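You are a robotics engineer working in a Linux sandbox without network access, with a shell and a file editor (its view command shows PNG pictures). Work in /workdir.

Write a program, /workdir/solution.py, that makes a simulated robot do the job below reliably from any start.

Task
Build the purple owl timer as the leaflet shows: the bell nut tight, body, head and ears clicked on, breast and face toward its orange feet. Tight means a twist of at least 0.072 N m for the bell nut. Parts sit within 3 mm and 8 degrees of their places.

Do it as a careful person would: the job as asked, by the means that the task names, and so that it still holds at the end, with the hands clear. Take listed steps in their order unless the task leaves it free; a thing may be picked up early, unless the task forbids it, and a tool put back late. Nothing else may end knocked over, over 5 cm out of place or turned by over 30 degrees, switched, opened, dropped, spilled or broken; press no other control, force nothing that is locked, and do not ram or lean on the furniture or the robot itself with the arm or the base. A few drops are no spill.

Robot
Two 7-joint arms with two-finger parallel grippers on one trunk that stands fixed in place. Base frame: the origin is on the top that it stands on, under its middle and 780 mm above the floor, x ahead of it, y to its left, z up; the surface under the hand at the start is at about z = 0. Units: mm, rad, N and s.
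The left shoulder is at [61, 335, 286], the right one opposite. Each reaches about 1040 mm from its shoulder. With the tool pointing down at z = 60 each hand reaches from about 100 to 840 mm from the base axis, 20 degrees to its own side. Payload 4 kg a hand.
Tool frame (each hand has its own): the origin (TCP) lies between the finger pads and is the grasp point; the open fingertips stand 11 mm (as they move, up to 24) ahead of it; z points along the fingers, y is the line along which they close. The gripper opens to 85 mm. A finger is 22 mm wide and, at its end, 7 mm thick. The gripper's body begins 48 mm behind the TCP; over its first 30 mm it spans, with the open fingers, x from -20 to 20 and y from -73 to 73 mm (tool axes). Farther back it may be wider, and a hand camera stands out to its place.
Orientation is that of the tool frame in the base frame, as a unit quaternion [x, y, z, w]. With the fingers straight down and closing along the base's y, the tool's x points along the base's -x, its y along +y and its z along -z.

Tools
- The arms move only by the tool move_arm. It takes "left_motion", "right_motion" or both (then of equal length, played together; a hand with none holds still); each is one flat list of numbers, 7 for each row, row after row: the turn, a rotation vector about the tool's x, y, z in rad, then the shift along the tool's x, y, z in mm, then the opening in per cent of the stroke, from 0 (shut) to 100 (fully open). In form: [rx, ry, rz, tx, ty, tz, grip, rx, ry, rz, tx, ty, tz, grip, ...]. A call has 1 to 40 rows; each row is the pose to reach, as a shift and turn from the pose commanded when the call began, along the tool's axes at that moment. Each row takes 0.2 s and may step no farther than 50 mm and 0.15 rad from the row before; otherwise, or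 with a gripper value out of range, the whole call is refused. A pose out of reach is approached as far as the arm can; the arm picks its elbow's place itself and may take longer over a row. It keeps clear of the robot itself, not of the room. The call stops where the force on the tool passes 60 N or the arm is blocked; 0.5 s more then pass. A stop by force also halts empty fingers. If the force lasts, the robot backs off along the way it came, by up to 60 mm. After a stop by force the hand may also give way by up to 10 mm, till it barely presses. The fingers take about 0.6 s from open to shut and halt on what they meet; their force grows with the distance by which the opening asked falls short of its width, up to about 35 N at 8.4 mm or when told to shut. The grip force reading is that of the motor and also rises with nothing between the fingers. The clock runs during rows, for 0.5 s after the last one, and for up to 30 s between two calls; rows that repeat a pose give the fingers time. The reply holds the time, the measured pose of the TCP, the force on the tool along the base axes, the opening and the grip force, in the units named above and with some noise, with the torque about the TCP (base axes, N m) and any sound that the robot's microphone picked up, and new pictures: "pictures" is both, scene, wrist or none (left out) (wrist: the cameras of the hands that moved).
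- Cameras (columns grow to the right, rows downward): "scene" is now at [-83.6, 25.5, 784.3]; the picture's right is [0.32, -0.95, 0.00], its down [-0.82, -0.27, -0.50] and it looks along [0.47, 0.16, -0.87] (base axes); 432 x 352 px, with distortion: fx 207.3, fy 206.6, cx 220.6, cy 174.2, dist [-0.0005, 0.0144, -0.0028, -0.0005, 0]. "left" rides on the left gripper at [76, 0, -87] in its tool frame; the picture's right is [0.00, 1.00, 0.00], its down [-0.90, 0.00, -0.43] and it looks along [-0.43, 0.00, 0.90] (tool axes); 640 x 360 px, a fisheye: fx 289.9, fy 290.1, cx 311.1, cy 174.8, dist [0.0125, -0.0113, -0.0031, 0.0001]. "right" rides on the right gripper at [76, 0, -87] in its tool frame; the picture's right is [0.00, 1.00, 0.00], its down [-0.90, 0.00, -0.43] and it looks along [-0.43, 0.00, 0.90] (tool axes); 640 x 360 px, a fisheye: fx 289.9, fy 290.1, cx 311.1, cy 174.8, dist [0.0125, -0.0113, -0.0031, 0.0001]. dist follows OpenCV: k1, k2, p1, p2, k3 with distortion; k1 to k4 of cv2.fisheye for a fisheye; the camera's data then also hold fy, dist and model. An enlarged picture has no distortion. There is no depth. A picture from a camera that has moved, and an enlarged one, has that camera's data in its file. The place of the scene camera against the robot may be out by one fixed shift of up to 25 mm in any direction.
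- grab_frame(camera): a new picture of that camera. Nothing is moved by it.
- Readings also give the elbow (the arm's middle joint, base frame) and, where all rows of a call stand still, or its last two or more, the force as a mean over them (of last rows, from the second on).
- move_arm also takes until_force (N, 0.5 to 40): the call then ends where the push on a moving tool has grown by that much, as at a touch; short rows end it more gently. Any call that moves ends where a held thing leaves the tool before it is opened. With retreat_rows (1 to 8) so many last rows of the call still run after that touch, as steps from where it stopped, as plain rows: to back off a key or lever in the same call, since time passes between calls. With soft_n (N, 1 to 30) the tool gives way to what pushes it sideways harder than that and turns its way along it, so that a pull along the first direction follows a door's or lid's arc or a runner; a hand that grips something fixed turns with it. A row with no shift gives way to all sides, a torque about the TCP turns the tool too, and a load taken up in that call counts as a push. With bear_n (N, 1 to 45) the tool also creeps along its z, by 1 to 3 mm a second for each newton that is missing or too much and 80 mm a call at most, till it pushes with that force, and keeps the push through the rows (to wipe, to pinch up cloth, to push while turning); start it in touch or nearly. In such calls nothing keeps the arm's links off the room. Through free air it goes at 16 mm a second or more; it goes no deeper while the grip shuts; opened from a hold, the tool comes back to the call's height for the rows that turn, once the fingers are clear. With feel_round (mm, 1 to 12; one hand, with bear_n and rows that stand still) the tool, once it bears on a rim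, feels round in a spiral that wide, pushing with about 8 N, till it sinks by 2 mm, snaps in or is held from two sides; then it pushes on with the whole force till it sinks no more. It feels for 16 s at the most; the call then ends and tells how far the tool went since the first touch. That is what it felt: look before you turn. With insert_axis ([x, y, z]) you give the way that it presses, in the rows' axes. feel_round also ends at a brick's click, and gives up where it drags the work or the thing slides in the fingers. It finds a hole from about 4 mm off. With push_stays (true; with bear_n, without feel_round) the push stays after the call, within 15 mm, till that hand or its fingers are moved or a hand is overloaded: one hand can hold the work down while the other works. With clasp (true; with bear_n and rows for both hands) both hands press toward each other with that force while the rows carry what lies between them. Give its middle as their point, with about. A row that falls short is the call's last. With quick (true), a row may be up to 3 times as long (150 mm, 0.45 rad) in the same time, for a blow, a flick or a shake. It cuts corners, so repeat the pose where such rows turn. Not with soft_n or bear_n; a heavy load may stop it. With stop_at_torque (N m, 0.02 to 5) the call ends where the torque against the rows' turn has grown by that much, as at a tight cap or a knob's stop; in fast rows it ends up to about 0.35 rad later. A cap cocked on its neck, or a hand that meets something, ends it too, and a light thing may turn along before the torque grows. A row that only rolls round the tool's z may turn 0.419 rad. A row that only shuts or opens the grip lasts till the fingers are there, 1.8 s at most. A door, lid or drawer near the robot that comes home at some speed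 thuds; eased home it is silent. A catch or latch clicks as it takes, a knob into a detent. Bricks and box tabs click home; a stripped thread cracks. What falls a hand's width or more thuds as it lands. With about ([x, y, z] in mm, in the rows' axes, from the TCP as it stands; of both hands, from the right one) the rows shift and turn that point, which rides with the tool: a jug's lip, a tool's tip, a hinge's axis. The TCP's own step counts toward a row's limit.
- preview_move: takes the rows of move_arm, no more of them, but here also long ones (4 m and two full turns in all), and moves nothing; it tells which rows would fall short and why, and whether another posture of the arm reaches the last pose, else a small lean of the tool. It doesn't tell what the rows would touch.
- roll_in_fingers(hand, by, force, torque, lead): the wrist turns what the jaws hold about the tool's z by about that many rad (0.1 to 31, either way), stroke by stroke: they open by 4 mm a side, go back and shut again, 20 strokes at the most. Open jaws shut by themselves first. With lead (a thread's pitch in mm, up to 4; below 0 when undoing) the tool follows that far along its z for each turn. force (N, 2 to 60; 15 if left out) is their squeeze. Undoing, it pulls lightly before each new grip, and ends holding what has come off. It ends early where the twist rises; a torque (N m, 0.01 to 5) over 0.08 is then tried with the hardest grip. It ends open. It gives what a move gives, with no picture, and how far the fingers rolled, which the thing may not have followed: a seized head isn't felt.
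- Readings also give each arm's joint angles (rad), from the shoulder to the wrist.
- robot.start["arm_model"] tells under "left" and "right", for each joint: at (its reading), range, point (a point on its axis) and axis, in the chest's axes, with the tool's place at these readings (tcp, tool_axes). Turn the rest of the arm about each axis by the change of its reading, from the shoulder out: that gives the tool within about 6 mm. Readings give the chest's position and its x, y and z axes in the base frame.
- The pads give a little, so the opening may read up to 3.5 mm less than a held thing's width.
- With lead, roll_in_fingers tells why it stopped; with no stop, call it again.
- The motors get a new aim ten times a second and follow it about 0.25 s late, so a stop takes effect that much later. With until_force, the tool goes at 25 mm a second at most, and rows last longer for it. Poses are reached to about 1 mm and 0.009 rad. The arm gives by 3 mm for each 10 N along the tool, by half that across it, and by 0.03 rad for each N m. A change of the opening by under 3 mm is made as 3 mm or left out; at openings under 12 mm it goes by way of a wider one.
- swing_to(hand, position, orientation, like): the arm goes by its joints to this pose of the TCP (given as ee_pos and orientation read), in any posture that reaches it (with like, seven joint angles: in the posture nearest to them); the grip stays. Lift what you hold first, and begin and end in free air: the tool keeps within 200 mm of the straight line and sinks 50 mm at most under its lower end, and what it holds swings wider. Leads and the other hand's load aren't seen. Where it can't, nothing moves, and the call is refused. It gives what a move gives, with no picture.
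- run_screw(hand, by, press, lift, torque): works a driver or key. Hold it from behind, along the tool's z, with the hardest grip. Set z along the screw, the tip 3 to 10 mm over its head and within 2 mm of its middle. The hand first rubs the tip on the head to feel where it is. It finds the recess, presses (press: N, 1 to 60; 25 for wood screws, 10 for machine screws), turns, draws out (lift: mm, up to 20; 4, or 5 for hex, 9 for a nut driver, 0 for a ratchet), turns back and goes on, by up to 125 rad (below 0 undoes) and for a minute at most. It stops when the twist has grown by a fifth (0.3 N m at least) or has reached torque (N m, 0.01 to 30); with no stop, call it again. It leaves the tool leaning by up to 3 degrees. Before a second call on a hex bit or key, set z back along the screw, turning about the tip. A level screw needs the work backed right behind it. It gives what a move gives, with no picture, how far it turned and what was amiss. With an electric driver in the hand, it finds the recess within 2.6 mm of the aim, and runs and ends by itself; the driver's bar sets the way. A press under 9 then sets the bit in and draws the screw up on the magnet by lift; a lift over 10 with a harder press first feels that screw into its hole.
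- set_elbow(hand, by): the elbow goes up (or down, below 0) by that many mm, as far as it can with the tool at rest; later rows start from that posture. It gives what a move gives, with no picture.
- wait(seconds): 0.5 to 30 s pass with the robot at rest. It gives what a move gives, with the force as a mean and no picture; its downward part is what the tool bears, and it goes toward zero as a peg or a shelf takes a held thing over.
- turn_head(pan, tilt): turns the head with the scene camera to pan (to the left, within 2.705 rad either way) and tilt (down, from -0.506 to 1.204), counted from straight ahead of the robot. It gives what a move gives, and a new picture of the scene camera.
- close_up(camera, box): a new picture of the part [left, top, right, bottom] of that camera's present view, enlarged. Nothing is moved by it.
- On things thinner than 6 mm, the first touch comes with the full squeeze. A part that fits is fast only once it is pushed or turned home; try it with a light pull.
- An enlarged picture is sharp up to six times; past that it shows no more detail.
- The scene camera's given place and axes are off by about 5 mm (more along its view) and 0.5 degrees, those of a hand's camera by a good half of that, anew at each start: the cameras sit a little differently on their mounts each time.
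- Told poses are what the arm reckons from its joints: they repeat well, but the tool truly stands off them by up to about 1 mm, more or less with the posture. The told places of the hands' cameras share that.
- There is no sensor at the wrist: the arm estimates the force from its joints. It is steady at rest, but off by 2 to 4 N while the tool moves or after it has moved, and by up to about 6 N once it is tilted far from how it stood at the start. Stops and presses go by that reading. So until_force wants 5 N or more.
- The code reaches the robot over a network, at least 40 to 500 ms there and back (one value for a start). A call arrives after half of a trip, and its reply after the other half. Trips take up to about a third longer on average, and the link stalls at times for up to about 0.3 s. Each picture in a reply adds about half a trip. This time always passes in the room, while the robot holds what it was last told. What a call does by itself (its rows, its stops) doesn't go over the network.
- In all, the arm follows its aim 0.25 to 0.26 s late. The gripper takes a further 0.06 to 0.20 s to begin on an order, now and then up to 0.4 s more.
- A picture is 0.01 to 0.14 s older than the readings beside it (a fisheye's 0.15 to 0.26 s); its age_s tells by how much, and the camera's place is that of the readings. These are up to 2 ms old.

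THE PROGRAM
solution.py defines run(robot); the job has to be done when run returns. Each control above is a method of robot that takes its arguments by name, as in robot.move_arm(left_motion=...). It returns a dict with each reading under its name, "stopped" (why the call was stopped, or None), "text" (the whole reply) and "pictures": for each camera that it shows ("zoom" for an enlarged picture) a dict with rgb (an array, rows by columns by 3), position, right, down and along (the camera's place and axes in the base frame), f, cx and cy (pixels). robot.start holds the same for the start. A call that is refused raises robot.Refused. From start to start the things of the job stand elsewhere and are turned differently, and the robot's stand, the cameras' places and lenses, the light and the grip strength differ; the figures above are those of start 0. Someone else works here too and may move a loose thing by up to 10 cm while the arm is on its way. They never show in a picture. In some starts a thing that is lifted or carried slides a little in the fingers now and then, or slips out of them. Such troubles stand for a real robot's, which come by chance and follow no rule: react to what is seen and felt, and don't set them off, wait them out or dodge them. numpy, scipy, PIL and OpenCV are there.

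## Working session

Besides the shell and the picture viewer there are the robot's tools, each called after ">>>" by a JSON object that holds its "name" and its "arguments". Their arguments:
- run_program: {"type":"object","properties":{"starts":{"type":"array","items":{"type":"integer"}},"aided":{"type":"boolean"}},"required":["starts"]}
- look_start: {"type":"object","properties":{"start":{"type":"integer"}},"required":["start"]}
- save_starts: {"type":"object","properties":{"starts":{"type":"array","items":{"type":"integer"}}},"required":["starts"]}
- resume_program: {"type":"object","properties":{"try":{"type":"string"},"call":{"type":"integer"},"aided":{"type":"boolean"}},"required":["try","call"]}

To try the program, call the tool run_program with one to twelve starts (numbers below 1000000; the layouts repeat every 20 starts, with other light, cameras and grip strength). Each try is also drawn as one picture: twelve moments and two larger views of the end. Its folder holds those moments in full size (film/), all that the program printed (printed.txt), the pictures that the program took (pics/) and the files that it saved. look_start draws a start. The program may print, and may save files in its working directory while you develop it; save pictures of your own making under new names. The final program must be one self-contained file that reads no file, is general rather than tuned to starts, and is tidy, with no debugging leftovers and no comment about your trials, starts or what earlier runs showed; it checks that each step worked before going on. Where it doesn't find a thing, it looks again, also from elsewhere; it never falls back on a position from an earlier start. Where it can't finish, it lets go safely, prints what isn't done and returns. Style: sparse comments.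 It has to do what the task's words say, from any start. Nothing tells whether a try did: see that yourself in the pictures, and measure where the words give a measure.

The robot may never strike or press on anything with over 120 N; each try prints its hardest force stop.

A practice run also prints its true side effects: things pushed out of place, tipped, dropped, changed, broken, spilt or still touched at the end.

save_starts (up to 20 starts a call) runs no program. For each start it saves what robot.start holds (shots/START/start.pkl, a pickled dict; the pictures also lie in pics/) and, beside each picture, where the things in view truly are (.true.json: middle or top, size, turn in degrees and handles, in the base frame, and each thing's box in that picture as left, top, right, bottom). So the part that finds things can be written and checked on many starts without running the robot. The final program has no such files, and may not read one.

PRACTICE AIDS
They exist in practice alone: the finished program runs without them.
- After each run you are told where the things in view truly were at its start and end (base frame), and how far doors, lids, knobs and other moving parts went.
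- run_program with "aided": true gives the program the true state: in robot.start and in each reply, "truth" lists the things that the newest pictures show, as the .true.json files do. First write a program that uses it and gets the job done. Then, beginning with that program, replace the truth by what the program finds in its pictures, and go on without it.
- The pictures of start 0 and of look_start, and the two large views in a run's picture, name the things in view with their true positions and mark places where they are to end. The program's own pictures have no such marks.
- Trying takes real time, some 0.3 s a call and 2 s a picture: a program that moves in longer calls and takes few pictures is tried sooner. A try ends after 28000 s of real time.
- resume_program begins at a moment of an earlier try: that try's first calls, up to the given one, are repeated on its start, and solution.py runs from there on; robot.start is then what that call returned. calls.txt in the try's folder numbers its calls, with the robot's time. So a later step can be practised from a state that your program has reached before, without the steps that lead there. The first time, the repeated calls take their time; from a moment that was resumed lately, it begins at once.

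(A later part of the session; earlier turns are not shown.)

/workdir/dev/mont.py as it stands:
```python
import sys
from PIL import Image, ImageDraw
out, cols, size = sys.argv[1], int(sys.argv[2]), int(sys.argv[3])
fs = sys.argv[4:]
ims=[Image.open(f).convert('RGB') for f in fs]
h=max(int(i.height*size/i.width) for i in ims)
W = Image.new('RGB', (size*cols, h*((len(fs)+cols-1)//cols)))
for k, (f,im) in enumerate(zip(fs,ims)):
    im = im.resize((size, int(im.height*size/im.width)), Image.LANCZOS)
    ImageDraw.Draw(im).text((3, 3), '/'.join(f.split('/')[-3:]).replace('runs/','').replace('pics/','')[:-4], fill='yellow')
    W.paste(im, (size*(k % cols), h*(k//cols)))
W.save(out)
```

>>> {"name": "run_program", "arguments": {"starts": [401,501,514,502,503,504,513,515,516,517,518]}}

```text
start 401: the program ran to its end; ended at 1098 s after 441 calls; force stops 0; side effects: none; picture: runs/032_start401/film.png
truly, at the start (base frame, mm): gold gear middle [195.0, 322.0, 43.0], turned -90.0 degrees; white gear middle [195.0, 377.0, 43.0], turned -90.0 degrees; red gear middle [195.0, 432.0, 43.0], turned -90.0 degrees; spring barrel middle [205.0, 112.0, 43.0], turned -90.0 degrees; gear bridge middle [216.0, 27.0, 42.0], turned -90.0 degrees; timer bell middle [275.0, 347.0, 41.0], turned -90.0 degrees; owl wing middle [385.0, 7.0, 59.0], turned -90.0 degrees; owl wing middle [385.0, 67.0, 59.0], turned -90.0 degrees; bell nut middle [275.0, 427.0, 42.0], turned -90.0 degrees; owl body middle [375.0, 397.0, 66.0], turned -90.0 degrees; owl head middle [376.0, 276.0, 58.0], turned -90.0 degrees; ear tuft middle [305.0, 57.0, 46.0], turned -90.0 degrees; ear tuft middle [305.0, 5.0, 46.0], turned -90.0 degrees; salt spout flap middle [471.0, -121.0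, 137.0], turned to -0.0 degrees (shut 0.0, open 55.0); timer base middle [339.0, 162.0, 66.0], turned -90.0 degrees; salt canister middle [486.0, -118.0, 68.0], turned -43.0 degrees
truly, at the end (base frame, mm): gold gear middle [361.0, 145.0, 64.0], turned -84.0 degrees; white gear middle [370.0, 161.0, 64.0], turned -83.0 degrees; red gear middle [365.0, 177.0, 64.0], turned -10.0 degrees; spring barrel middle [346.0, 162.0, 64.0], turned -87.0 degrees; gear bridge middle [357.0, 160.0, 77.0], turned -91.0 degrees; timer bell middle [346.0, 161.0, 81.0], turned -127.0 degrees; owl wing middle [346.0, 117.0, 91.0], turned -90.0 degrees; owl wing middle [345.0, 206.0, 91.0], turned -90.0 degrees; bell nut middle [346.0, 161.0, 91.0], turned -115.0 degrees; owl body middle [346.0, 161.0, 82.0], turned -90.0 degrees; owl head middle [342.0, 161.0, 128.0], turned -90.0 degrees; ear tuft middle [346.0, 148.0, 154.0], turned -90.0 degrees; ear tuft middle [346.0, 175.0, 154.0], turned -69.0 degrees; pepper mill head middle [508.0, -390.0, 160.0], turned to 0.0 degrees (shut 0.0, open 360.0); serving spoon middle [272.0, -532.0, 65.0], turned -134.0 degrees; potato piece middle [357.0, -484.0, 34.0], turned -87.0 degrees
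truly, parts that move: salt spout flap turns from 0 (shut) to 55 (open) degrees: -0 at the start, -0 to -0 on the way, -0 at the end; pepper mill head turns from 0 (shut) to 360 (open) degrees: 0 at the start, 0 to 0 on the way, 0 at the end
Fitting the white gear: it is not where it was.
Fitting the bridge: it slipped out of the fingers.
Fitting the ear: it slipped out of the fingers.
The owl timer is built.

start 501: the program ran to its end; ended at 1065 s after 469 calls; force stops 0; side effects: none; picture: runs/032_start501/film.png
truly, at the start (base frame, mm): gold gear middle [195.0, 322.0, 43.0], turned -90.0 degrees; white gear middle [195.0, 377.0, 43.0], turned -90.0 degrees; red gear middle [195.0, 432.0, 43.0], turned -90.0 degrees; spring barrel middle [205.0, 112.0, 43.0], turned -90.0 degrees; gear bridge middle [216.0, 27.0, 42.0], turned -90.0 degrees; timer bell middle [275.0, 347.0, 41.0], turned -90.0 degrees; owl wing middle [385.0, 7.0, 59.0], turned -90.0 degrees; owl wing middle [385.0, 67.0, 59.0], turned -90.0 degrees; bell nut middle [275.0, 427.0, 42.0], turned -90.0 degrees; owl body middle [375.0, 397.0, 66.0], turned -90.0 degrees; owl head middle [376.0, 276.0, 58.0], turned -90.0 degrees; ear tuft middle [305.0, 57.0, 46.0], turned -90.0 degrees; ear tuft middle [305.0, 5.0, 46.0], turned -90.0 degrees; timer base middle [339.0, 162.0, 66.0], turned -90.0 degrees; salt spout flap middle [471.0, -121.0, 137.0], turned to -0.0 degrees (shut 0.0, open 55.0); owl leaflet middle [556.0, 192.0, 133.0], turned -92.0 degrees
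truly, at the end (base frame, mm): gold gear middle [361.0, 144.0, 64.0], turned -82.0 degrees; white gear middle [369.0, 161.0, 64.0], turned -41.0 degrees; red gear middle [364.0, 177.0, 64.0], turned -107.0 degrees; spring barrel middle [346.0, 161.0, 64.0], turned -95.0 degrees; gear bridge middle [356.0, 161.0, 77.0], turned -89.0 degrees; timer bell middle [346.0, 161.0, 81.0], turned -70.0 degrees; owl wing middle [345.0, 117.0, 91.0], turned -91.0 degrees; owl wing middle [346.0, 205.0, 91.0], turned -91.0 degrees; bell nut middle [346.0, 161.0, 91.0], turned -104.0 degrees; owl body middle [346.0, 161.0, 82.0], turned -91.0 degrees; owl head middle [342.0, 161.0, 128.0], turned -91.0 degrees; ear tuft middle [346.0, 175.0, 154.0], turned -91.0 degrees; ear tuft middle [346.0, 148.0, 154.0], turned -91.0 degrees; pepper mill head middle [508.0, -390.0, 160.0], turned to 0.0 degrees (shut 0.0, open 360.0); serving spoon middle [272.0, -532.0, 65.0], turned -134.0 degrees; potato piece middle [357.0, -484.0, 34.0], turned -87.0 degrees
truly, parts that move: salt spout flap turns from 0 (shut) to 55 (open) degrees: -0 at the start, -0 to -0 on the way, -0 at the end; pepper mill head turns from 0 (shut) to 360 (open) degrees: 0 at the start, 0 to 0 on the way, 0 at the end
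Fitting the bell: the fingers missed it.
Fitting the bell: it slipped out of the fingers.
Fitting the bell: it slipped out of the fingers.
Fitting the bell: the fingers missed it.
The owl timer is built.

start 514: the program ran to its end; ended at 940 s after 378 calls; force stops 0; side effects: none; picture: runs/032_start514/film.png
truly, at the start (base frame, mm): gold gear middle [245.0, 322.0, 43.0], turned -90.0 degrees; white gear middle [245.0, 377.0, 43.0], turned -90.0 degrees; red gear middle [245.0, 432.0, 43.0], turned -90.0 degrees; spring barrel middle [255.0, 112.0, 43.0], turned -90.0 degrees; gear bridge middle [266.0, 26.0, 42.0], turned -90.0 degrees; timer bell middle [325.0, 347.0, 41.0], turned -90.0 degrees; owl wing middle [435.0, 7.0, 59.0], turned -90.0 degrees; owl wing middle [435.0, 67.0, 59.0], turned -90.0 degrees; bell nut middle [325.0, 427.0, 42.0], turned -90.0 degrees; owl body middle [425.0, 397.0, 66.0], turned -90.0 degrees; owl head middle [426.0, 276.0, 58.0], turned -90.0 degrees; ear tuft middle [355.0, 57.0, 46.0], turned -90.0 degrees; ear tuft middle [355.0, 5.0, 46.0], turned -90.0 degrees; salt spout flap middle [521.0, -121.0, 137.0], turned to -0.0 degrees (shut 0.0, open 55.0); timer base middle [389.0, 162.0, 66.0], turned -90.0 degrees; measuring jug middle [346.0, -134.0, 53.0], turned -65.0 degrees
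truly, at the end (base frame, mm): gold gear middle [410.0, 144.0, 64.0], turned -84.0 degrees; white gear middle [419.0, 161.0, 64.0], turned -98.0 degrees; red gear middle [414.0, 176.0, 64.0], turned 9.0 degrees; spring barrel middle [396.0, 161.0, 64.0], turned -88.0 degrees; gear bridge middle [406.0, 160.0, 77.0], turned -91.0 degrees; timer bell middle [396.0, 161.0, 81.0], turned -91.0 degrees; owl wing middle [395.0, 117.0, 91.0], turned -91.0 degrees; owl wing middle [396.0, 206.0, 91.0], turned -93.0 degrees; bell nut middle [395.0, 161.0, 91.0], turned -116.0 degrees; owl body middle [395.0, 161.0, 82.0], turned -91.0 degrees; owl head middle [392.0, 161.0, 128.0], turned -90.0 degrees; ear tuft middle [395.0, 175.0, 154.0], turned -89.0 degrees; ear tuft middle [396.0, 148.0, 154.0], turned -88.0 degrees; pepper mill head middle [558.0, -390.0, 160.0], turned to 0.0 degrees (shut 0.0, open 360.0); serving spoon middle [322.0, -532.0, 65.0], turned -134.0 degrees; butter wrapper middle [380.0, -361.0, 31.0], its own corners [[368.0, -340.0, 30.0], [359.0, -373.0, 31.0], [391.0, -382.0, 31.0], [400.0, -349.0, 30.0]], 100% lying open
truly, parts that move: salt spout flap turns from 0 (shut) to 55 (open) degrees: -0 at the start, -0 to -0 on the way, -0 at the end; pepper mill head turns from 0 (shut) to 360 (open) degrees: 0 at the start, 0 to 0 on the way, 0 at the end
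Fitting the bell nut: it is not where it was.
The owl timer is built.

start 502: the program ran to its end; ended at 928 s after 350 calls; force stops 0; side effects: none; picture: runs/032_start502/film.png
truly, at the start (base frame, mm): gold gear middle [195.0, 222.0, 43.0], turned -90.0 degrees; white gear middle [195.0, 277.0, 43.0], turned -90.0 degrees; red gear middle [195.0, 332.0, 43.0], turned -90.0 degrees; spring barrel middle [205.0, 12.0, 43.0], turned -90.0 degrees; gear bridge middle [215.0, -73.0, 42.0], turned -90.0 degrees; timer bell middle [275.0, 247.0, 41.0], turned -90.0 degrees; owl wing middle [385.0, -93.0, 59.0], turned -90.0 degrees; owl wing middle [385.0, -33.0, 59.0], turned -90.0 degrees; bell nut middle [275.0, 327.0, 42.0], turned -90.0 degrees; owl body middle [375.0, 297.0, 66.0], turned -90.0 degrees; owl head middle [376.0, 176.0, 58.0], turned -90.0 degrees; ear tuft middle [305.0, -43.0, 46.0], turned -90.0 degrees; ear tuft middle [305.0, -95.0, 46.0], turned -90.0 degrees; salt spout flap middle [471.0, -221.0, 137.0], turned to -0.0 degrees (shut 0.0, open 55.0); timer base middle [339.0, 62.0, 66.0], turned -90.0 degrees; owl leaflet middle [568.0, 147.0, 133.0], turned -85.0 degrees
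truly, at the end (base frame, mm): gold gear middle [360.0, 45.0, 64.0], turned -84.0 degrees; white gear middle [368.0, 61.0, 64.0], turned -112.0 degrees; red gear middle [364.0, 77.0, 64.0], turned -94.0 degrees; spring barrel middle [345.0, 62.0, 64.0], turned -85.0 degrees; gear bridge middle [355.0, 61.0, 77.0], turned -89.0 degrees; timer bell middle [345.0, 62.0, 81.0], turned -90.0 degrees; owl wing middle [345.0, 105.0, 91.0], turned -90.0 degrees; owl wing middle [345.0, 17.0, 91.0], turned -90.0 degrees; bell nut middle [345.0, 61.0, 91.0], turned -113.0 degrees; owl body middle [345.0, 61.0, 82.0], turned -90.0 degrees; owl head middle [341.0, 61.0, 128.0], turned -91.0 degrees; ear tuft middle [345.0, 48.0, 154.0], turned -89.0 degrees; ear tuft middle [345.0, 75.0, 154.0], turned -90.0 degrees; pepper mill head middle [508.0, -490.0, 160.0], turned to 0.0 degrees (shut 0.0, open 360.0); salt spout flap middle [471.0, -221.0, 137.0], turned to -0.0 degrees (shut 0.0, open 55.0); butter wrapper middle [330.0, -461.0, 31.0], its own corners [[318.0, -440.0, 30.0], [309.0, -473.0, 31.0], [341.0, -482.0, 31.0], [350.0, -449.0, 30.0]], 100% lying open
truly, parts that move: salt spout flap turns from 0 (shut) to 55 (open) degrees: -0 at the start, -0 to -0 on the way, -0 at the end; pepper mill head turns from 0 (shut) to 360 (open) degrees: 0 at the start, 0 to 0 on the way, 0 at the end
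The owl timer is built.

start 503: the program ran to its end; ended at 1075 s after 470 calls; force stops 0; side effects: none; picture: runs/032_start503/film.png
truly, at the start (base frame, mm): gold gear middle [245.0, 222.0, 43.0], turned -90.0 degrees; white gear middle [245.0, 277.0, 43.0], turned -90.0 degrees; red gear middle [245.0, 332.0, 43.0], turned -90.0 degrees; spring barrel middle [255.0, 12.0, 43.0], turned -90.0 degrees; gear bridge middle [265.0, -74.0, 42.0], turned -90.0 degrees; timer bell middle [325.0, 247.0, 41.0], turned -90.0 degrees; owl wing middle [435.0, -93.0, 59.0], turned -90.0 degrees; owl wing middle [435.0, -33.0, 59.0], turned -90.0 degrees; bell nut middle [325.0, 327.0, 42.0], turned -90.0 degrees; owl body middle [425.0, 297.0, 66.0], turned -90.0 degrees; owl head middle [426.0, 176.0, 58.0], turned -90.0 degrees; ear tuft middle [355.0, -43.0, 46.0], turned -90.0 degrees; ear tuft middle [355.0, -95.0, 46.0], turned -90.0 degrees; salt spout flap middle [521.0, -221.0, 137.0], turned to -0.0 degrees (shut 0.0, open 55.0); timer base middle [389.0, 62.0, 66.0], turned -90.0 degrees; owl leaflet middle [610.0, 102.0, 133.0], turned -89.0 degrees
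truly, at the end (base frame, mm): gold gear middle [411.0, 45.0, 64.0], turned -82.0 degrees; white gear middle [419.0, 62.0, 64.0], turned -85.0 degrees; red gear middle [414.0, 78.0, 64.0], turned -96.0 degrees; spring barrel middle [396.0, 62.0, 64.0], turned -87.0 degrees; gear bridge middle [406.0, 61.0, 77.0], turned -91.0 degrees; timer bell middle [396.0, 62.0, 81.0], turned -90.0 degrees; owl wing middle [394.0, 18.0, 91.0], turned -93.0 degrees; owl wing middle [398.0, 106.0, 91.0], turned -93.0 degrees; bell nut middle [396.0, 62.0, 91.0], turned -110.0 degrees; owl body middle [396.0, 62.0, 82.0], turned -93.0 degrees; owl head middle [392.0, 62.0, 128.0], turned -93.0 degrees; ear tuft middle [396.0, 75.0, 154.0], turned -93.0 degrees; ear tuft middle [395.0, 48.0, 154.0], turned -87.0 degrees; pepper mill head middle [558.0, -490.0, 160.0], turned to 0.0 degrees (shut 0.0, open 360.0); butter wrapper middle [380.0, -461.0, 31.0], its own corners [[368.0, -440.0, 30.0], [359.0, -473.0, 31.0], [391.0, -482.0, 31.0], [400.0, -449.0, 30.0]], 100% lying open; small glass bowl middle [381.0, -459.0, 21.0], turned -90.0 degrees
truly, parts that move: salt spout flap turns from 0 (shut) to 55 (open) degrees: -0 at the start, -0 to -0 on the way, -0 at the end; pepper mill head turns from 0 (shut) to 360 (open) degrees: 0 at the start, 0 to 0 on the way, 0 at the end
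Fitting the red gear: it slipped out of the fingers.
Fitting the bridge: it is not where it was.
Fitting the wing: it slipped out of the fingers.
The owl timer is built.

start 504: the program ran to its end; ended at 790 s after 350 calls; force stops 0; side effects: none; picture: runs/032_start504/film.png
truly, at the start (base frame, mm): gold gear middle [245.0, 222.0, 43.0], turned -90.0 degrees; white gear middle [245.0, 277.0, 43.0], turned -90.0 degrees; red gear middle [245.0, 332.0, 43.0], turned -90.0 degrees; spring barrel middle [255.0, 12.0, 43.0], turned -90.0 degrees; gear bridge middle [265.0, -74.0, 42.0], turned -90.0 degrees; timer bell middle [325.0, 247.0, 41.0], turned -90.0 degrees; owl wing middle [435.0, -93.0, 59.0], turned -90.0 degrees; owl wing middle [435.0, -33.0, 59.0], turned -90.0 degrees; bell nut middle [325.0, 327.0, 42.0], turned -90.0 degrees; owl body middle [425.0, 297.0, 66.0], turned -90.0 degrees; owl head middle [426.0, 176.0, 58.0], turned -90.0 degrees; ear tuft middle [355.0, -43.0, 46.0], turned -90.0 degrees; ear tuft middle [355.0, -95.0, 46.0], turned -90.0 degrees; salt spout flap middle [521.0, -221.0, 137.0], turned to -0.0 degrees (shut 0.0, open 55.0); salt canister middle [536.0, -218.0, 68.0], turned -43.0 degrees; timer base middle [389.0, 62.0, 66.0], turned -90.0 degrees
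truly, at the end (base frame, mm): gold gear middle [409.0, 44.0, 64.0], turned -84.0 degrees; white gear middle [417.0, 61.0, 64.0], turned -81.0 degrees; red gear middle [412.0, 77.0, 64.0], turned -96.0 degrees; spring barrel middle [394.0, 61.0, 64.0], turned -85.0 degrees; gear bridge middle [404.0, 60.0, 77.0], turned -91.0 degrees; timer bell middle [394.0, 61.0, 81.0], turned -90.0 degrees; owl wing middle [394.0, 17.0, 91.0], turned -90.0 degrees; owl wing middle [394.0, 105.0, 91.0], turned -90.0 degrees; bell nut middle [394.0, 61.0, 91.0], turned -109.0 degrees; owl body middle [394.0, 61.0, 82.0], turned -90.0 degrees; owl head middle [390.0, 61.0, 128.0], turned -91.0 degrees; ear tuft middle [394.0, 48.0, 154.0], turned -89.0 degrees; ear tuft middle [394.0, 75.0, 154.0], turned -91.0 degrees; pepper mill head middle [558.0, -490.0, 160.0], turned to 0.0 degrees (shut 0.0, open 360.0); butter wrapper middle [380.0, -461.0, 31.0], its own corners [[368.0, -440.0, 30.0], [359.0, -473.0, 31.0], [391.0, -482.0, 31.0], [400.0, -449.0, 30.0]], 100% lying open; small glass bowl middle [381.0, -459.0, 21.0], turned -90.0 degrees
truly, parts that move: salt spout flap turns from 0 (shut) to 55 (open) degrees: -0 at the start, -0 to -0 on the way, -0 at the end; pepper mill head turns from 0 (shut) to 360 (open) degrees: 0 at the start, 0 to 0 on the way, 0 at the end
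The owl timer is built.

start 513: the program ran to its end; ended at 857 s after 379 calls; force stops 0; side effects: none; picture: runs/032_start513/film.png
truly, at the start (base frame, mm): gold gear middle [195.0, 222.0, 43.0], turned -90.0 degrees; white gear middle [195.0, 277.0, 43.0], turned -90.0 degrees; red gear middle [195.0, 332.0, 43.0], turned -90.0 degrees; spring barrel middle [205.0, 12.0, 43.0], turned -90.0 degrees; gear bridge middle [215.0, -73.0, 42.0], turned -90.0 degrees; timer bell middle [275.0, 247.0, 41.0], turned -90.0 degrees; owl wing middle [385.0, -93.0, 59.0], turned -90.0 degrees; owl wing middle [385.0, -33.0, 59.0], turned -90.0 degrees; bell nut middle [275.0, 327.0, 42.0], turned -90.0 degrees; owl body middle [375.0, 297.0, 66.0], turned -90.0 degrees; owl head middle [376.0, 176.0, 58.0], turned -90.0 degrees; ear tuft middle [305.0, -43.0, 46.0], turned -90.0 degrees; ear tuft middle [305.0, -95.0, 46.0], turned -90.0 degrees; salt spout flap middle [471.0, -221.0, 137.0], turned to -0.0 degrees (shut 0.0, open 55.0); salt canister middle [486.0, -218.0, 68.0], turned -43.0 degrees; tub lid middle [406.0, -294.0, 52.0], turned -104.0 degrees
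truly, at the end (base frame, mm): gold gear middle [361.0, 45.0, 64.0], turned -84.0 degrees; white gear middle [369.0, 62.0, 64.0], turned -117.0 degrees; red gear middle [365.0, 78.0, 64.0], turned -95.0 degrees; spring barrel middle [346.0, 62.0, 64.0], turned -86.0 degrees; gear bridge middle [357.0, 61.0, 77.0], turned -91.0 degrees; timer bell middle [346.0, 61.0, 81.0], turned -91.0 degrees; owl wing middle [345.0, 106.0, 91.0], turned -89.0 degrees; owl wing middle [347.0, 17.0, 91.0], turned -89.0 degrees; bell nut middle [346.0, 62.0, 91.0], turned -106.0 degrees; owl body middle [346.0, 62.0, 82.0], turned -89.0 degrees; owl head middle [342.0, 62.0, 128.0], turned -90.0 degrees; ear tuft middle [346.0, 48.0, 154.0], turned -88.0 degrees; ear tuft middle [346.0, 75.0, 154.0], turned -90.0 degrees; pepper mill head middle [508.0, -490.0, 160.0], turned to 0.0 degrees (shut 0.0, open 360.0); salt spout flap middle [471.0, -221.0, 137.0], turned to -0.0 degrees (shut 0.0, open 55.0); butter wrapper middle [330.0, -461.0, 31.0], its own corners [[318.0, -440.0, 30.0], [309.0, -473.0, 31.0], [341.0, -482.0, 31.0], [350.0, -449.0, 30.0]], 100% lying open
truly, parts that move: salt spout flap turns from 0 (shut) to 55 (open) degrees: -0 at the start, -0 to -0 on the way, -0 at the end; pepper mill head turns from 0 (shut) to 360 (open) degrees: 0 at the start, 0 to 0 on the way, 0 at the end
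Fitting the bridge: it is not where it was.
The owl timer is built.

start 515: the program ran to its end; ended at 825 s after 356 calls; force stops 0; side effects: none; picture: runs/032_start515/film.png
truly, at the start (base frame, mm): gold gear middle [195.0, 222.0, 43.0], turned -90.0 degrees; white gear middle [195.0, 277.0, 43.0], turned -90.0 degrees; red gear middle [195.0, 332.0, 43.0], turned -90.0 degrees; spring barrel middle [205.0, 12.0, 43.0], turned -90.0 degrees; gear bridge middle [215.0, -73.0, 42.0], turned -90.0 degrees; timer bell middle [275.0, 247.0, 41.0], turned -90.0 degrees; owl wing middle [385.0, -93.0, 59.0], turned -90.0 degrees; owl wing middle [385.0, -33.0, 59.0], turned -90.0 degrees; bell nut middle [275.0, 327.0, 42.0], turned -90.0 degrees; owl body middle [375.0, 297.0, 66.0], turned -90.0 degrees; owl head middle [376.0, 176.0, 58.0], turned -90.0 degrees; ear tuft middle [305.0, -43.0, 46.0], turned -90.0 degrees; ear tuft middle [305.0, -95.0, 46.0], turned -90.0 degrees; salt spout flap middle [471.0, -221.0, 137.0], turned to -0.0 degrees (shut 0.0, open 55.0); salt canister middle [486.0, -218.0, 68.0], turned -43.0 degrees; owl leaflet middle [565.0, 124.0, 133.0], turned -92.0 degrees
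truly, at the end (base frame, mm): gold gear middle [359.0, 45.0, 64.0], turned -82.0 degrees; white gear middle [367.0, 62.0, 64.0], turned -111.0 degrees; red gear middle [362.0, 78.0, 64.0], turned -94.0 degrees; spring barrel middle [344.0, 62.0, 64.0], turned -87.0 degrees; gear bridge middle [354.0, 62.0, 77.0], turned -89.0 degrees; timer bell middle [344.0, 62.0, 81.0], turned -89.0 degrees; owl wing middle [344.0, 106.0, 91.0], turned -90.0 degrees; owl wing middle [344.0, 17.0, 91.0], turned -90.0 degrees; bell nut middle [344.0, 62.0, 91.0], turned -106.0 degrees; owl body middle [344.0, 62.0, 82.0], turned -90.0 degrees; owl head middle [340.0, 62.0, 128.0], turned -90.0 degrees; ear tuft middle [344.0, 48.0, 154.0], turned -90.0 degrees; ear tuft middle [344.0, 75.0, 154.0], turned -90.0 degrees; pepper mill head middle [508.0, -490.0, 160.0], turned to 0.0 degrees (shut 0.0, open 360.0); salt spout flap middle [471.0, -221.0, 137.0], turned to -0.0 degrees (shut 0.0, open 55.0); butter wrapper middle [330.0, -461.0, 31.0], its own corners [[318.0, -440.0, 30.0], [309.0, -473.0, 31.0], [341.0, -482.0, 31.0], [350.0, -449.0, 30.0]], 100% lying open
truly, parts that move: salt spout flap turns from 0 (shut) to 55 (open) degrees: -0 at the start, -0 to -0 on the way, -0 at the end; pepper mill head turns from 0 (shut) to 360 (open) degrees: 0 at the start, 0 to 0 on the way, 0 at the end
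The owl timer is built.

start 516: the program ran to its end; ended at 875 s after 377 calls; force stops 0; side effects: none; picture: runs/032_start516/film.png
truly, at the start (base frame, mm): gold gear middle [195.0, 222.0, 43.0], turned -90.0 degrees; white gear middle [195.0, 277.0, 43.0], turned -90.0 degrees; red gear middle [195.0, 332.0, 43.0], turned -90.0 degrees; spring barrel middle [205.0, 12.0, 43.0], turned -90.0 degrees; gear bridge middle [216.0, -73.0, 42.0], turned -90.0 degrees; timer bell middle [275.0, 247.0, 41.0], turned -90.0 degrees; owl wing middle [385.0, -93.0, 59.0], turned -90.0 degrees; owl wing middle [385.0, -33.0, 59.0], turned -90.0 degrees; bell nut middle [275.0, 327.0, 42.0], turned -90.0 degrees; owl body middle [375.0, 297.0, 66.0], turned -90.0 degrees; owl head middle [376.0, 176.0, 58.0], turned -90.0 degrees; ear tuft middle [305.0, -43.0, 46.0], turned -90.0 degrees; ear tuft middle [305.0, -95.0, 46.0], turned -90.0 degrees; salt spout flap middle [471.0, -220.0, 137.0], turned to -0.0 degrees (shut 0.0, open 55.0); salt canister middle [486.0, -218.0, 68.0], turned -43.0 degrees; timer base middle [339.0, 62.0, 66.0], turned -90.0 degrees
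truly, at the end (base frame, mm): gold gear middle [360.0, 44.0, 64.0], turned -85.0 degrees; white gear middle [369.0, 61.0, 64.0], turned -108.0 degrees; red gear middle [364.0, 76.0, 64.0], turned -99.0 degrees; spring barrel middle [345.0, 61.0, 64.0], turned -88.0 degrees; gear bridge middle [356.0, 61.0, 77.0], turned -91.0 degrees; timer bell middle [345.0, 61.0, 81.0], turned -91.0 degrees; owl wing middle [346.0, 106.0, 91.0], turned -91.0 degrees; owl wing middle [344.0, 17.0, 91.0], turned -91.0 degrees; bell nut middle [345.0, 61.0, 91.0], turned -109.0 degrees; owl body middle [345.0, 61.0, 82.0], turned -91.0 degrees; owl head middle [341.0, 61.0, 128.0], turned -91.0 degrees; ear tuft middle [345.0, 48.0, 154.0], turned -89.0 degrees; ear tuft middle [345.0, 75.0, 154.0], turned -91.0 degrees; pepper mill head middle [508.0, -490.0, 160.0], turned to 0.0 degrees (shut 0.0, open 360.0); salt spout flap middle [471.0, -220.0, 137.0], turned to -0.0 degrees (shut 0.0, open 55.0); butter wrapper middle [330.0, -461.0, 31.0], its own corners [[318.0, -440.0, 30.0], [309.0, -473.0, 31.0], [341.0, -482.0, 31.0], [350.0, -449.0, 30.0]], 100% lying open
truly, parts that move: salt spout flap turns from 0 (shut) to 55 (open) degrees: -0 at the start, -0 to -0 on the way, -0 at the end; pepper mill head turns from 0 (shut) to 360 (open) degrees: 0 at the start, 0 to 0 on the way, 0 at the end
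Fitting the gold gear: it is not where it was.
The owl timer is built.

start 517: the program ran to its end; ended at 826 s after 369 calls; force stops 0; side effects: none; picture: runs/032_start517/film.png
truly, at the start (base frame, mm): gold gear middle [195.0, 222.0, 43.0], turned -90.0 degrees; white gear middle [195.0, 277.0, 43.0], turned -90.0 degrees; red gear middle [195.0, 332.0, 43.0], turned -90.0 degrees; spring barrel middle [205.0, 12.0, 43.0], turned -90.0 degrees; gear bridge middle [215.0, -73.0, 42.0], turned -90.0 degrees; timer bell middle [275.0, 247.0, 41.0], turned -90.0 degrees; owl wing middle [385.0, -93.0, 59.0], turned -90.0 degrees; owl wing middle [385.0, -33.0, 59.0], turned -90.0 degrees; bell nut middle [275.0, 327.0, 42.0], turned -90.0 degrees; owl body middle [375.0, 297.0, 66.0], turned -90.0 degrees; owl head middle [376.0, 176.0, 58.0], turned -90.0 degrees; ear tuft middle [305.0, -43.0, 46.0], turned -90.0 degrees; ear tuft middle [305.0, -95.0, 46.0], turned -90.0 degrees; salt spout flap middle [471.0, -221.0, 137.0], turned to -0.0 degrees (shut 0.0, open 55.0); timer base middle [339.0, 62.0, 66.0], turned -90.0 degrees; salt canister middle [486.0, -218.0, 68.0], turned -43.0 degrees
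truly, at the end (base frame, mm): gold gear middle [360.0, 44.0, 64.0], turned -85.0 degrees; white gear middle [369.0, 61.0, 64.0], turned -115.0 degrees; red gear middle [364.0, 77.0, 64.0], turned -100.0 degrees; spring barrel middle [346.0, 61.0, 64.0], turned -87.0 degrees; gear bridge middle [356.0, 60.0, 77.0], turned -91.0 degrees; timer bell middle [346.0, 61.0, 81.0], turned -92.0 degrees; owl wing middle [346.0, 105.0, 91.0], turned -91.0 degrees; owl wing middle [345.0, 17.0, 91.0], turned -91.0 degrees; bell nut middle [345.0, 61.0, 91.0], turned -106.0 degrees; owl body middle [345.0, 61.0, 82.0], turned -91.0 degrees; owl head middle [341.0, 61.0, 128.0], turned -92.0 degrees; ear tuft middle [345.0, 48.0, 154.0], turned -91.0 degrees; ear tuft middle [346.0, 75.0, 154.0], turned -92.0 degrees; pepper mill head middle [508.0, -490.0, 160.0], turned to 0.0 degrees (shut 0.0, open 360.0); salt spout flap middle [471.0, -221.0, 137.0], turned to -0.0 degrees (shut 0.0, open 55.0); butter wrapper middle [330.0, -461.0, 31.0], its own corners [[318.0, -440.0, 30.0], [309.0, -473.0, 31.0], [341.0, -482.0, 31.0], [350.0, -449.0, 30.0]], 100% lying open
truly, parts that move: salt spout flap turns from 0 (shut) to 55 (open) degrees: -0 at the start, -0 to -0 on the way, -0 at the end; pepper mill head turns from 0 (shut) to 360 (open) degrees: 0 at the start, 0 to 0 on the way, 0 at the end
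The owl timer is built.

start 518: the program ran to its end; ended at 885 s after 386 calls; force stops 0; side effects: none; picture: runs/032_start518/film.png
truly, at the start (base frame, mm): gold gear middle [195.0, 222.0, 43.0], turned -90.0 degrees; white gear middle [195.0, 277.0, 43.0], turned -90.0 degrees; red gear middle [195.0, 332.0, 43.0], turned -90.0 degrees; spring barrel middle [205.0, 12.0, 43.0], turned -90.0 degrees; gear bridge middle [215.0, -73.0, 42.0], turned -90.0 degrees; timer bell middle [275.0, 247.0, 41.0], turned -90.0 degrees; owl wing middle [385.0, -93.0, 59.0], turned -90.0 degrees; owl wing middle [385.0, -33.0, 59.0], turned -90.0 degrees; bell nut middle [275.0, 327.0, 42.0], turned -90.0 degrees; owl body middle [375.0, 297.0, 66.0], turned -90.0 degrees; owl head middle [376.0, 176.0, 58.0], turned -90.0 degrees; ear tuft middle [305.0, -43.0, 46.0], turned -90.0 degrees; ear tuft middle [305.0, -95.0, 46.0], turned -90.0 degrees; salt spout flap middle [471.0, -221.0, 137.0], turned to -0.0 degrees (shut 0.0, open 55.0); timer base middle [339.0, 62.0, 66.0], turned -90.0 degrees; owl leaflet middle [568.0, 107.0, 133.0], turned -86.0 degrees
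truly, at the end (base frame, mm): gold gear middle [359.0, 46.0, 64.0], turned -81.0 degrees; white gear middle [367.0, 62.0, 64.0], turned 37.0 degrees; red gear middle [363.0, 78.0, 64.0], turned -95.0 degrees; spring barrel middle [343.0, 62.0, 64.0], turned -86.0 degrees; gear bridge middle [355.0, 62.0, 77.0], turned -90.0 degrees; timer bell middle [344.0, 62.0, 81.0], turned -90.0 degrees; owl wing middle [343.0, 18.0, 91.0], turned -90.0 degrees; owl wing middle [344.0, 109.0, 91.0], turned -90.0 degrees; bell nut middle [344.0, 62.0, 91.0], turned -119.0 degrees; owl body middle [344.0, 62.0, 82.0], turned -90.0 degrees; owl head middle [340.0, 62.0, 128.0], turned -91.0 degrees; ear tuft middle [343.0, 49.0, 154.0], turned -90.0 degrees; ear tuft middle [344.0, 76.0, 154.0], turned -91.0 degrees; pepper mill head middle [508.0, -490.0, 160.0], turned to 0.0 degrees (shut 0.0, open 360.0); salt spout flap middle [471.0, -221.0, 137.0], turned to -0.0 degrees (shut 0.0, open 55.0); butter wrapper middle [330.0, -461.0, 31.0], its own corners [[318.0, -440.0, 30.0], [309.0, -473.0, 31.0], [341.0, -482.0, 31.0], [350.0, -449.0, 30.0]], 100% lying open
truly, parts that move: salt spout flap turns from 0 (shut) to 55 (open) degrees: -0 at the start, -0 to -0 on the way, -0 at the end; pepper mill head turns from 0 (shut) to 360 (open) degrees: 0 at the start, 0 to 0 on the way, 0 at the end
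Fitting the white gear: it is not where it was.
The owl timer is built.
```

View /workdir/runs/032_start518/film.png

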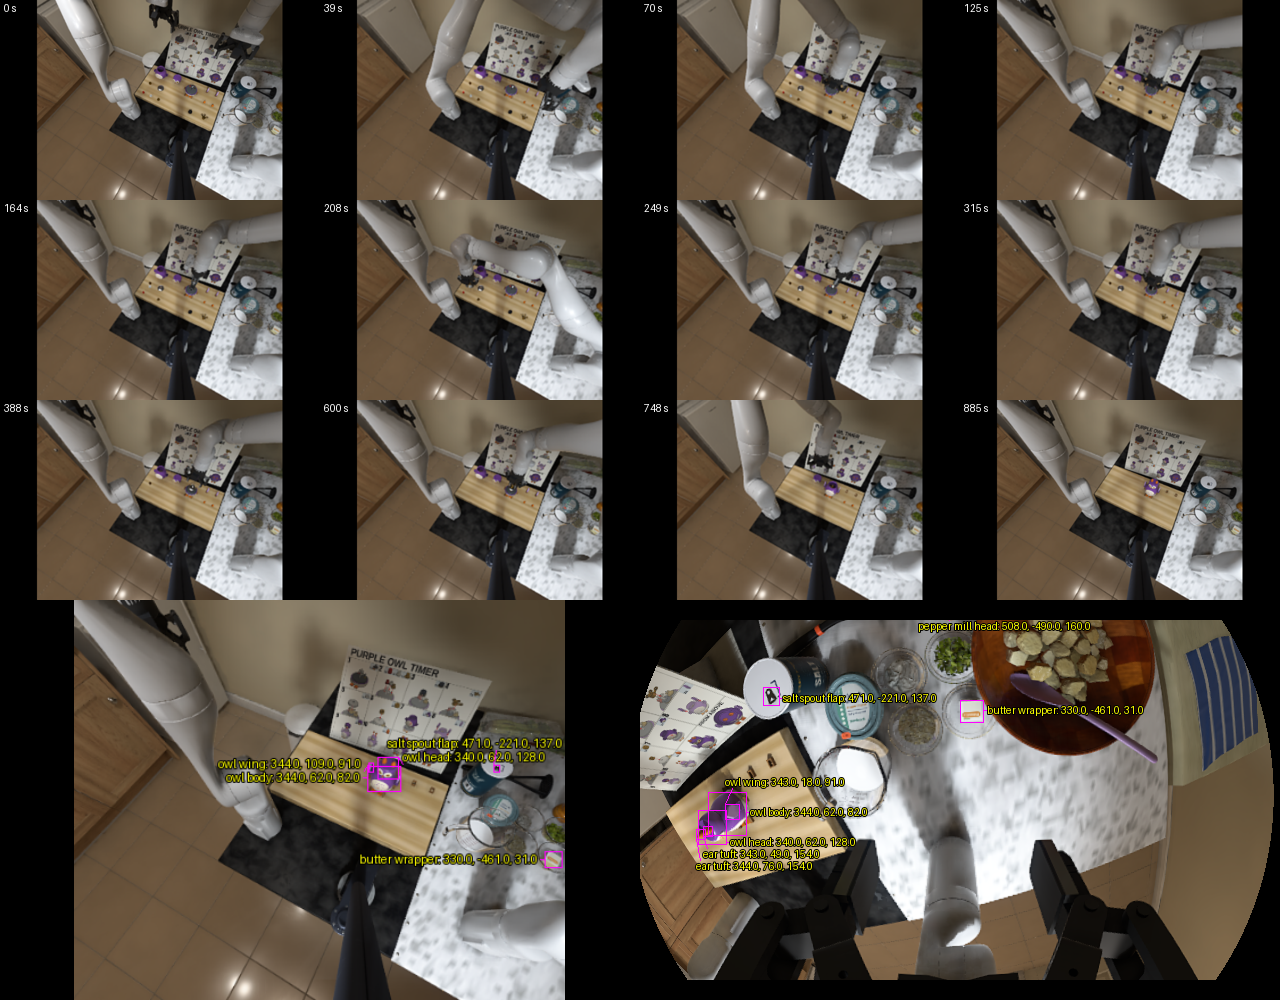

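```bash
cd /workdir; ls runs/032_start518/film runs/032_start518/pics | tr '\n' ' '; echo; cat runs/032_start518/printed.txt; sed -n '/^def wing_shape/,/^def ear/p;/^def body_shape/,/^def head/p' src/*.py; tail -130 runs/032_start518/calls.txt | cut -c1-200
```

```text
runs/032_start518/film: 00_0s.png 01_39s.png 02_70s.png 03_125s.png 04_164s.png 05_208s.png 06_249s.png 07_315s.png 08_388s.png 09_600s.png 10_748s.png 11_885s.png  runs/032_start518/pics: 000_left.json 000_left.png 000_right.json 000_right.png 000_scene.json 000_scene.png 011_zoom.json 011_zoom.png 015_zoom.json 015_zoom.png 018_zoom.json 018_zoom.png 022_zoom.json 022_zoom.png 025_zoom.json 025_zoom.png 029_zoom.json 029_zoom.png 032_zoom.json 032_zoom.png 036_zoom.json 036_zoom.png 042_zoom.json 042_zoom.png 046_zoom.json 046_zoom.png 049_zoom.json 049_zoom.png 059_zoom.json 059_zoom.png 064_zoom.json 064_zoom.png 074_zoom.json 074_zoom.png 077_zoom.json 077_zoom.png 081_zoom.json 081_zoom.png 085_zoom.json 085_zoom.png 088_zoom.json 088_zoom.png 092_zoom.json 092_zoom.png 096_zoom.json 096_zoom.png 102_zoom.json 102_zoom.png 108_zoom.json 108_zoom.png 118_zoom.json 118_zoom.png 119_zoom.json 119_zoom.png 125_zoom.json 125_zoom.png 131_zoom.json 131_zoom.png 140_zoom.json 140_zoom.png 141_zoom.json 141_zoom.png 147_zoom.json 147_zoom.png 153_zoom.json 153_zoom.png 162_zoom.json 162_zoom.png 163_zoom.json 163_zoom.png 169_zoom.json 169_zoom.png 175_zoom.json 175_zoom.png 183_zoom.json 183_zoom.png 184_zoom.json 184_zoom.png 190_zoom.json 190_zoom.png 195_zoom.json 195_zoom.png 204_zoom.json 204_zoom.png 205_zoom.json 205_zoom.png 210_zoom.json 210_zoom.png 216_zoom.json 216_zoom.png 224_zoom.json 224_zoom.png 225_zoom.json 225_zoom.png 231_zoom.json 231_zoom.png 236_zoom.json 236_zoom.png 260_zoom.json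 260_zoom.png 261_zoom.json 261_zoom.png 268_zoom.json 268_zoom.png 271_zoom.json 271_zoom.png 275_zoom.json 275_zoom.png 278_zoom.json 278_zoom.png 283_zoom.json 283_zoom.png 285_zoom.json 285_zoom.png 300_zoom.json 300_zoom.png 301_zoom.json 301_zoom.png 304_zoom.json 304_zoom.png 309_zoom.json 309_zoom.png 318_zoom.json 318_zoom.png 319_zoom.json 319_zoom.png 323_zoom.json 323_zoom.png 328_zoom.json 328_zoom.png 336_zoom.json 336_zoom.png 337_zoom.json 337_zoom.png 340_zoom.json 340_zoom.png 344_zoom.json 344_zoom.png 347_zoom.json 347_zoom.png 351_zoom.json 351_zoom.png 356_zoom.json 356_zoom.png 358_zoom.json 358_zoom.png 372_zoom.json 372_zoom.png 373_zoom.json 373_zoom.png 377_zoom.json 377_zoom.png 382_zoom.json 382_zoom.png 396_zoom.json 396_zoom.png 397_zoom.json 397_zoom.png 402_zoom.json 402_zoom.png 407_zoom.json 407_zoom.png 421_zoom.json 421_zoom.png 422_zoom.json 422_zoom.png 
Fitting the white gear: it is not where it was.
The owl timer is built.
def body_shape():
    s = Shape().lathe([(34.5, 0), (38.1, 0), (39.6, 10), (39.3, 20), (37.2, 31), (32.6, 42), (27, 51), (27, 60),
                       (23.4, 60), (21.1, 56.2), (21.1, 50)], [1, 7, 8, 9], [(1, 6), (6, 7)])
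    for k in (1, -1):
        s.box(-8.9, 8.9, 39 * k, 50.8 * k, 13.2, 24.5)
        for z in (13.2, 24.5):
            s.line((-8.9, 39 * k, z), (-8.9, 50.8 * k, z), (8.9, 50.8 * k, z), (8.9, 39 * k, z))
        s.line(*[(x, y * k, 24.5) for x, y in ((-6.3, 41.1), (-6.3, 48.1), (6.3, 48.1), (6.3, 41.1), (-6.3, 41.1))])
        for x in (-8.9, 8.9):
            s.line((x, 50.8 * k, 13.2), (x, 50.8 * k, 24.5))
    s.pale = np.array([(-r * np.cos(a), r * np.sin(a), z) for r, z in ((40, 14), (39.7, 20), (38.8, 25), (37.8, 30))
                       for a in np.linspace(-0.35, 0.35, 8)])
    return s


def head_shape():
def wing_shape():
    corners = [(-6, 10), (6, 10), (13, 20), (12, 32), (0, 46.4), (-12, 32), (-13, 20)]
    s = Shape().prism(corners, -3, 3).box(-6, 6, -3, 3, 0, 10)
    for y in (-3, 3):
        s.line(*[(x, y, z) for x, z in [(6, 0), *corners[1:], corners[0], (-6, 0), (6, 0)]])
    for x, z in [*corners[2:], (6, 0), (-6, 0)]:
        for dy in (-0.5, 0, 0.5):
            s.line((x, dy - 2.5, z), (x, dy + 2.5, z))
    return s


def ear_shape():
257 678.3 s move_arm
258 679.4 s move_arm
259 681.1 s move_arm
260 682.1 s move_arm
261 683.0 s move_arm
262 685.0 s move_arm
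263 685.2 s close_up
264 685.6 s close_up
265 686.3 s preview_move
266 689.6 s move_arm
267 689.7 s close_up
268 691.4 s move_arm
269 693.0 s move_arm
270 694.5 s move_arm
271 698.2 s move_arm
272 698.3 s close_up
273 700.4 s move_arm
274 701.5 s move_arm
275 705.7 s move_arm
276 707.0 s move_arm
277 708.0 s move_arm
278 708.9 s move_arm
279 711.1 s move_arm
280 711.3 s close_up
281 711.7 s close_up
282 712.3 s preview_move
283 715.8 s move_arm
284 717.4 s move_arm
285 717.6 s close_up
286 719.5 s move_arm
287 721.3 s move_arm
288 722.8 s move_arm
289 726.2 s move_arm
290 726.4 s close_up
291 728.5 s move_arm
292 729.6 s move_arm
293 733.8 s move_arm
294 735.3 s move_arm
295 736.5 s move_arm
296 737.4 s move_arm
297 739.1 s move_arm
298 739.2 s close_up
299 739.6 s close_up
300 740.0 s preview_move
301 743.7 s move_arm
302 743.8 s close_up
303 744.1 s preview_move
304 747.6 s move_arm
305 747.7 s close_up
306 752.7 s preview_move
307 754.8 s move_arm
308 755.0 s close_up
309 755.4 s preview_move
310 758.1 s move_arm
311 759.7 s move_arm
312 759.9 s close_up
313 761.1 s move_arm
314 763.6 s move_arm
315 765.4 s move_arm
316 769.1 s move_arm
317 769.3 s close_up
318 771.4 s move_arm
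319 771.6 s close_up
320 773.0 s move_arm
321 775.3 s move_arm
322 776.5 s move_arm
323 777.8 s move_arm
324 779.0 s move_arm
325 780.3 s move_arm
326 781.3 s move_arm
327 782.4 s move_arm
328 784.1 s move_arm
329 785.7 s move_arm
330 786.6 s move_arm
331 788.4 s move_arm
332 788.6 s close_up
333 789.0 s close_up
334 794.1 s preview_move
335 797.2 s move_arm
336 799.9 s move_arm
337 800.0 s close_up
338 801.1 s move_arm
339 803.2 s move_arm
340 804.8 s move_arm
341 809.5 s move_arm
342 809.6 s close_up
343 811.8 s move_arm
344 812.8 s move_arm
345 815.1 s move_arm
346 816.5 s move_arm
347 817.7 s move_arm
348 819.0 s move_arm
349 820.2 s move_arm
350 821.5 s move_arm
351 822.5 s move_arm
352 824.4 s move_arm
353 825.9 s move_arm
354 826.7 s move_arm
355 828.8 s move_arm
356 828.9 s close_up
357 829.3 s close_up
358 834.6 s preview_move
359 838.5 s move_arm
360 841.2 s move_arm
361 841.3 s close_up
362 842.4 s move_arm
363 844.4 s move_arm
364 846.1 s move_arm
365 850.2 s move_arm
366 850.3 s close_up
367 852.2 s move_arm
368 853.9 s move_arm
369 854.9 s move_arm
370 857.3 s move_arm
371 858.5 s move_arm
372 859.8 s move_arm
373 861.0 s move_arm
374 862.1 s move_arm
375 863.1 s move_arm
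376 865.0 s move_arm
377 866.3 s move_arm
378 867.1 s move_arm
379 869.4 s move_arm
380 869.5 s close_up
381 869.9 s close_up
382 871.6 s move_arm
383 873.0 s move_arm
384 873.9 s move_arm
385 878.1 s move_arm
386 885.4 s swing_to
```

```bash
cd /workdir; P=runs/032_start518/pics; python dev/mont.py /tmp/m.png 3 520 $P/304_zoom.png $P/309_zoom.png $P/318_zoom.png $P/319_zoom.png $P/336_zoom.png $P/356_zoom.png $P/372_zoom.png $P/396_zoom.png $P/421_zoom.png
```

```text
(no output)
```

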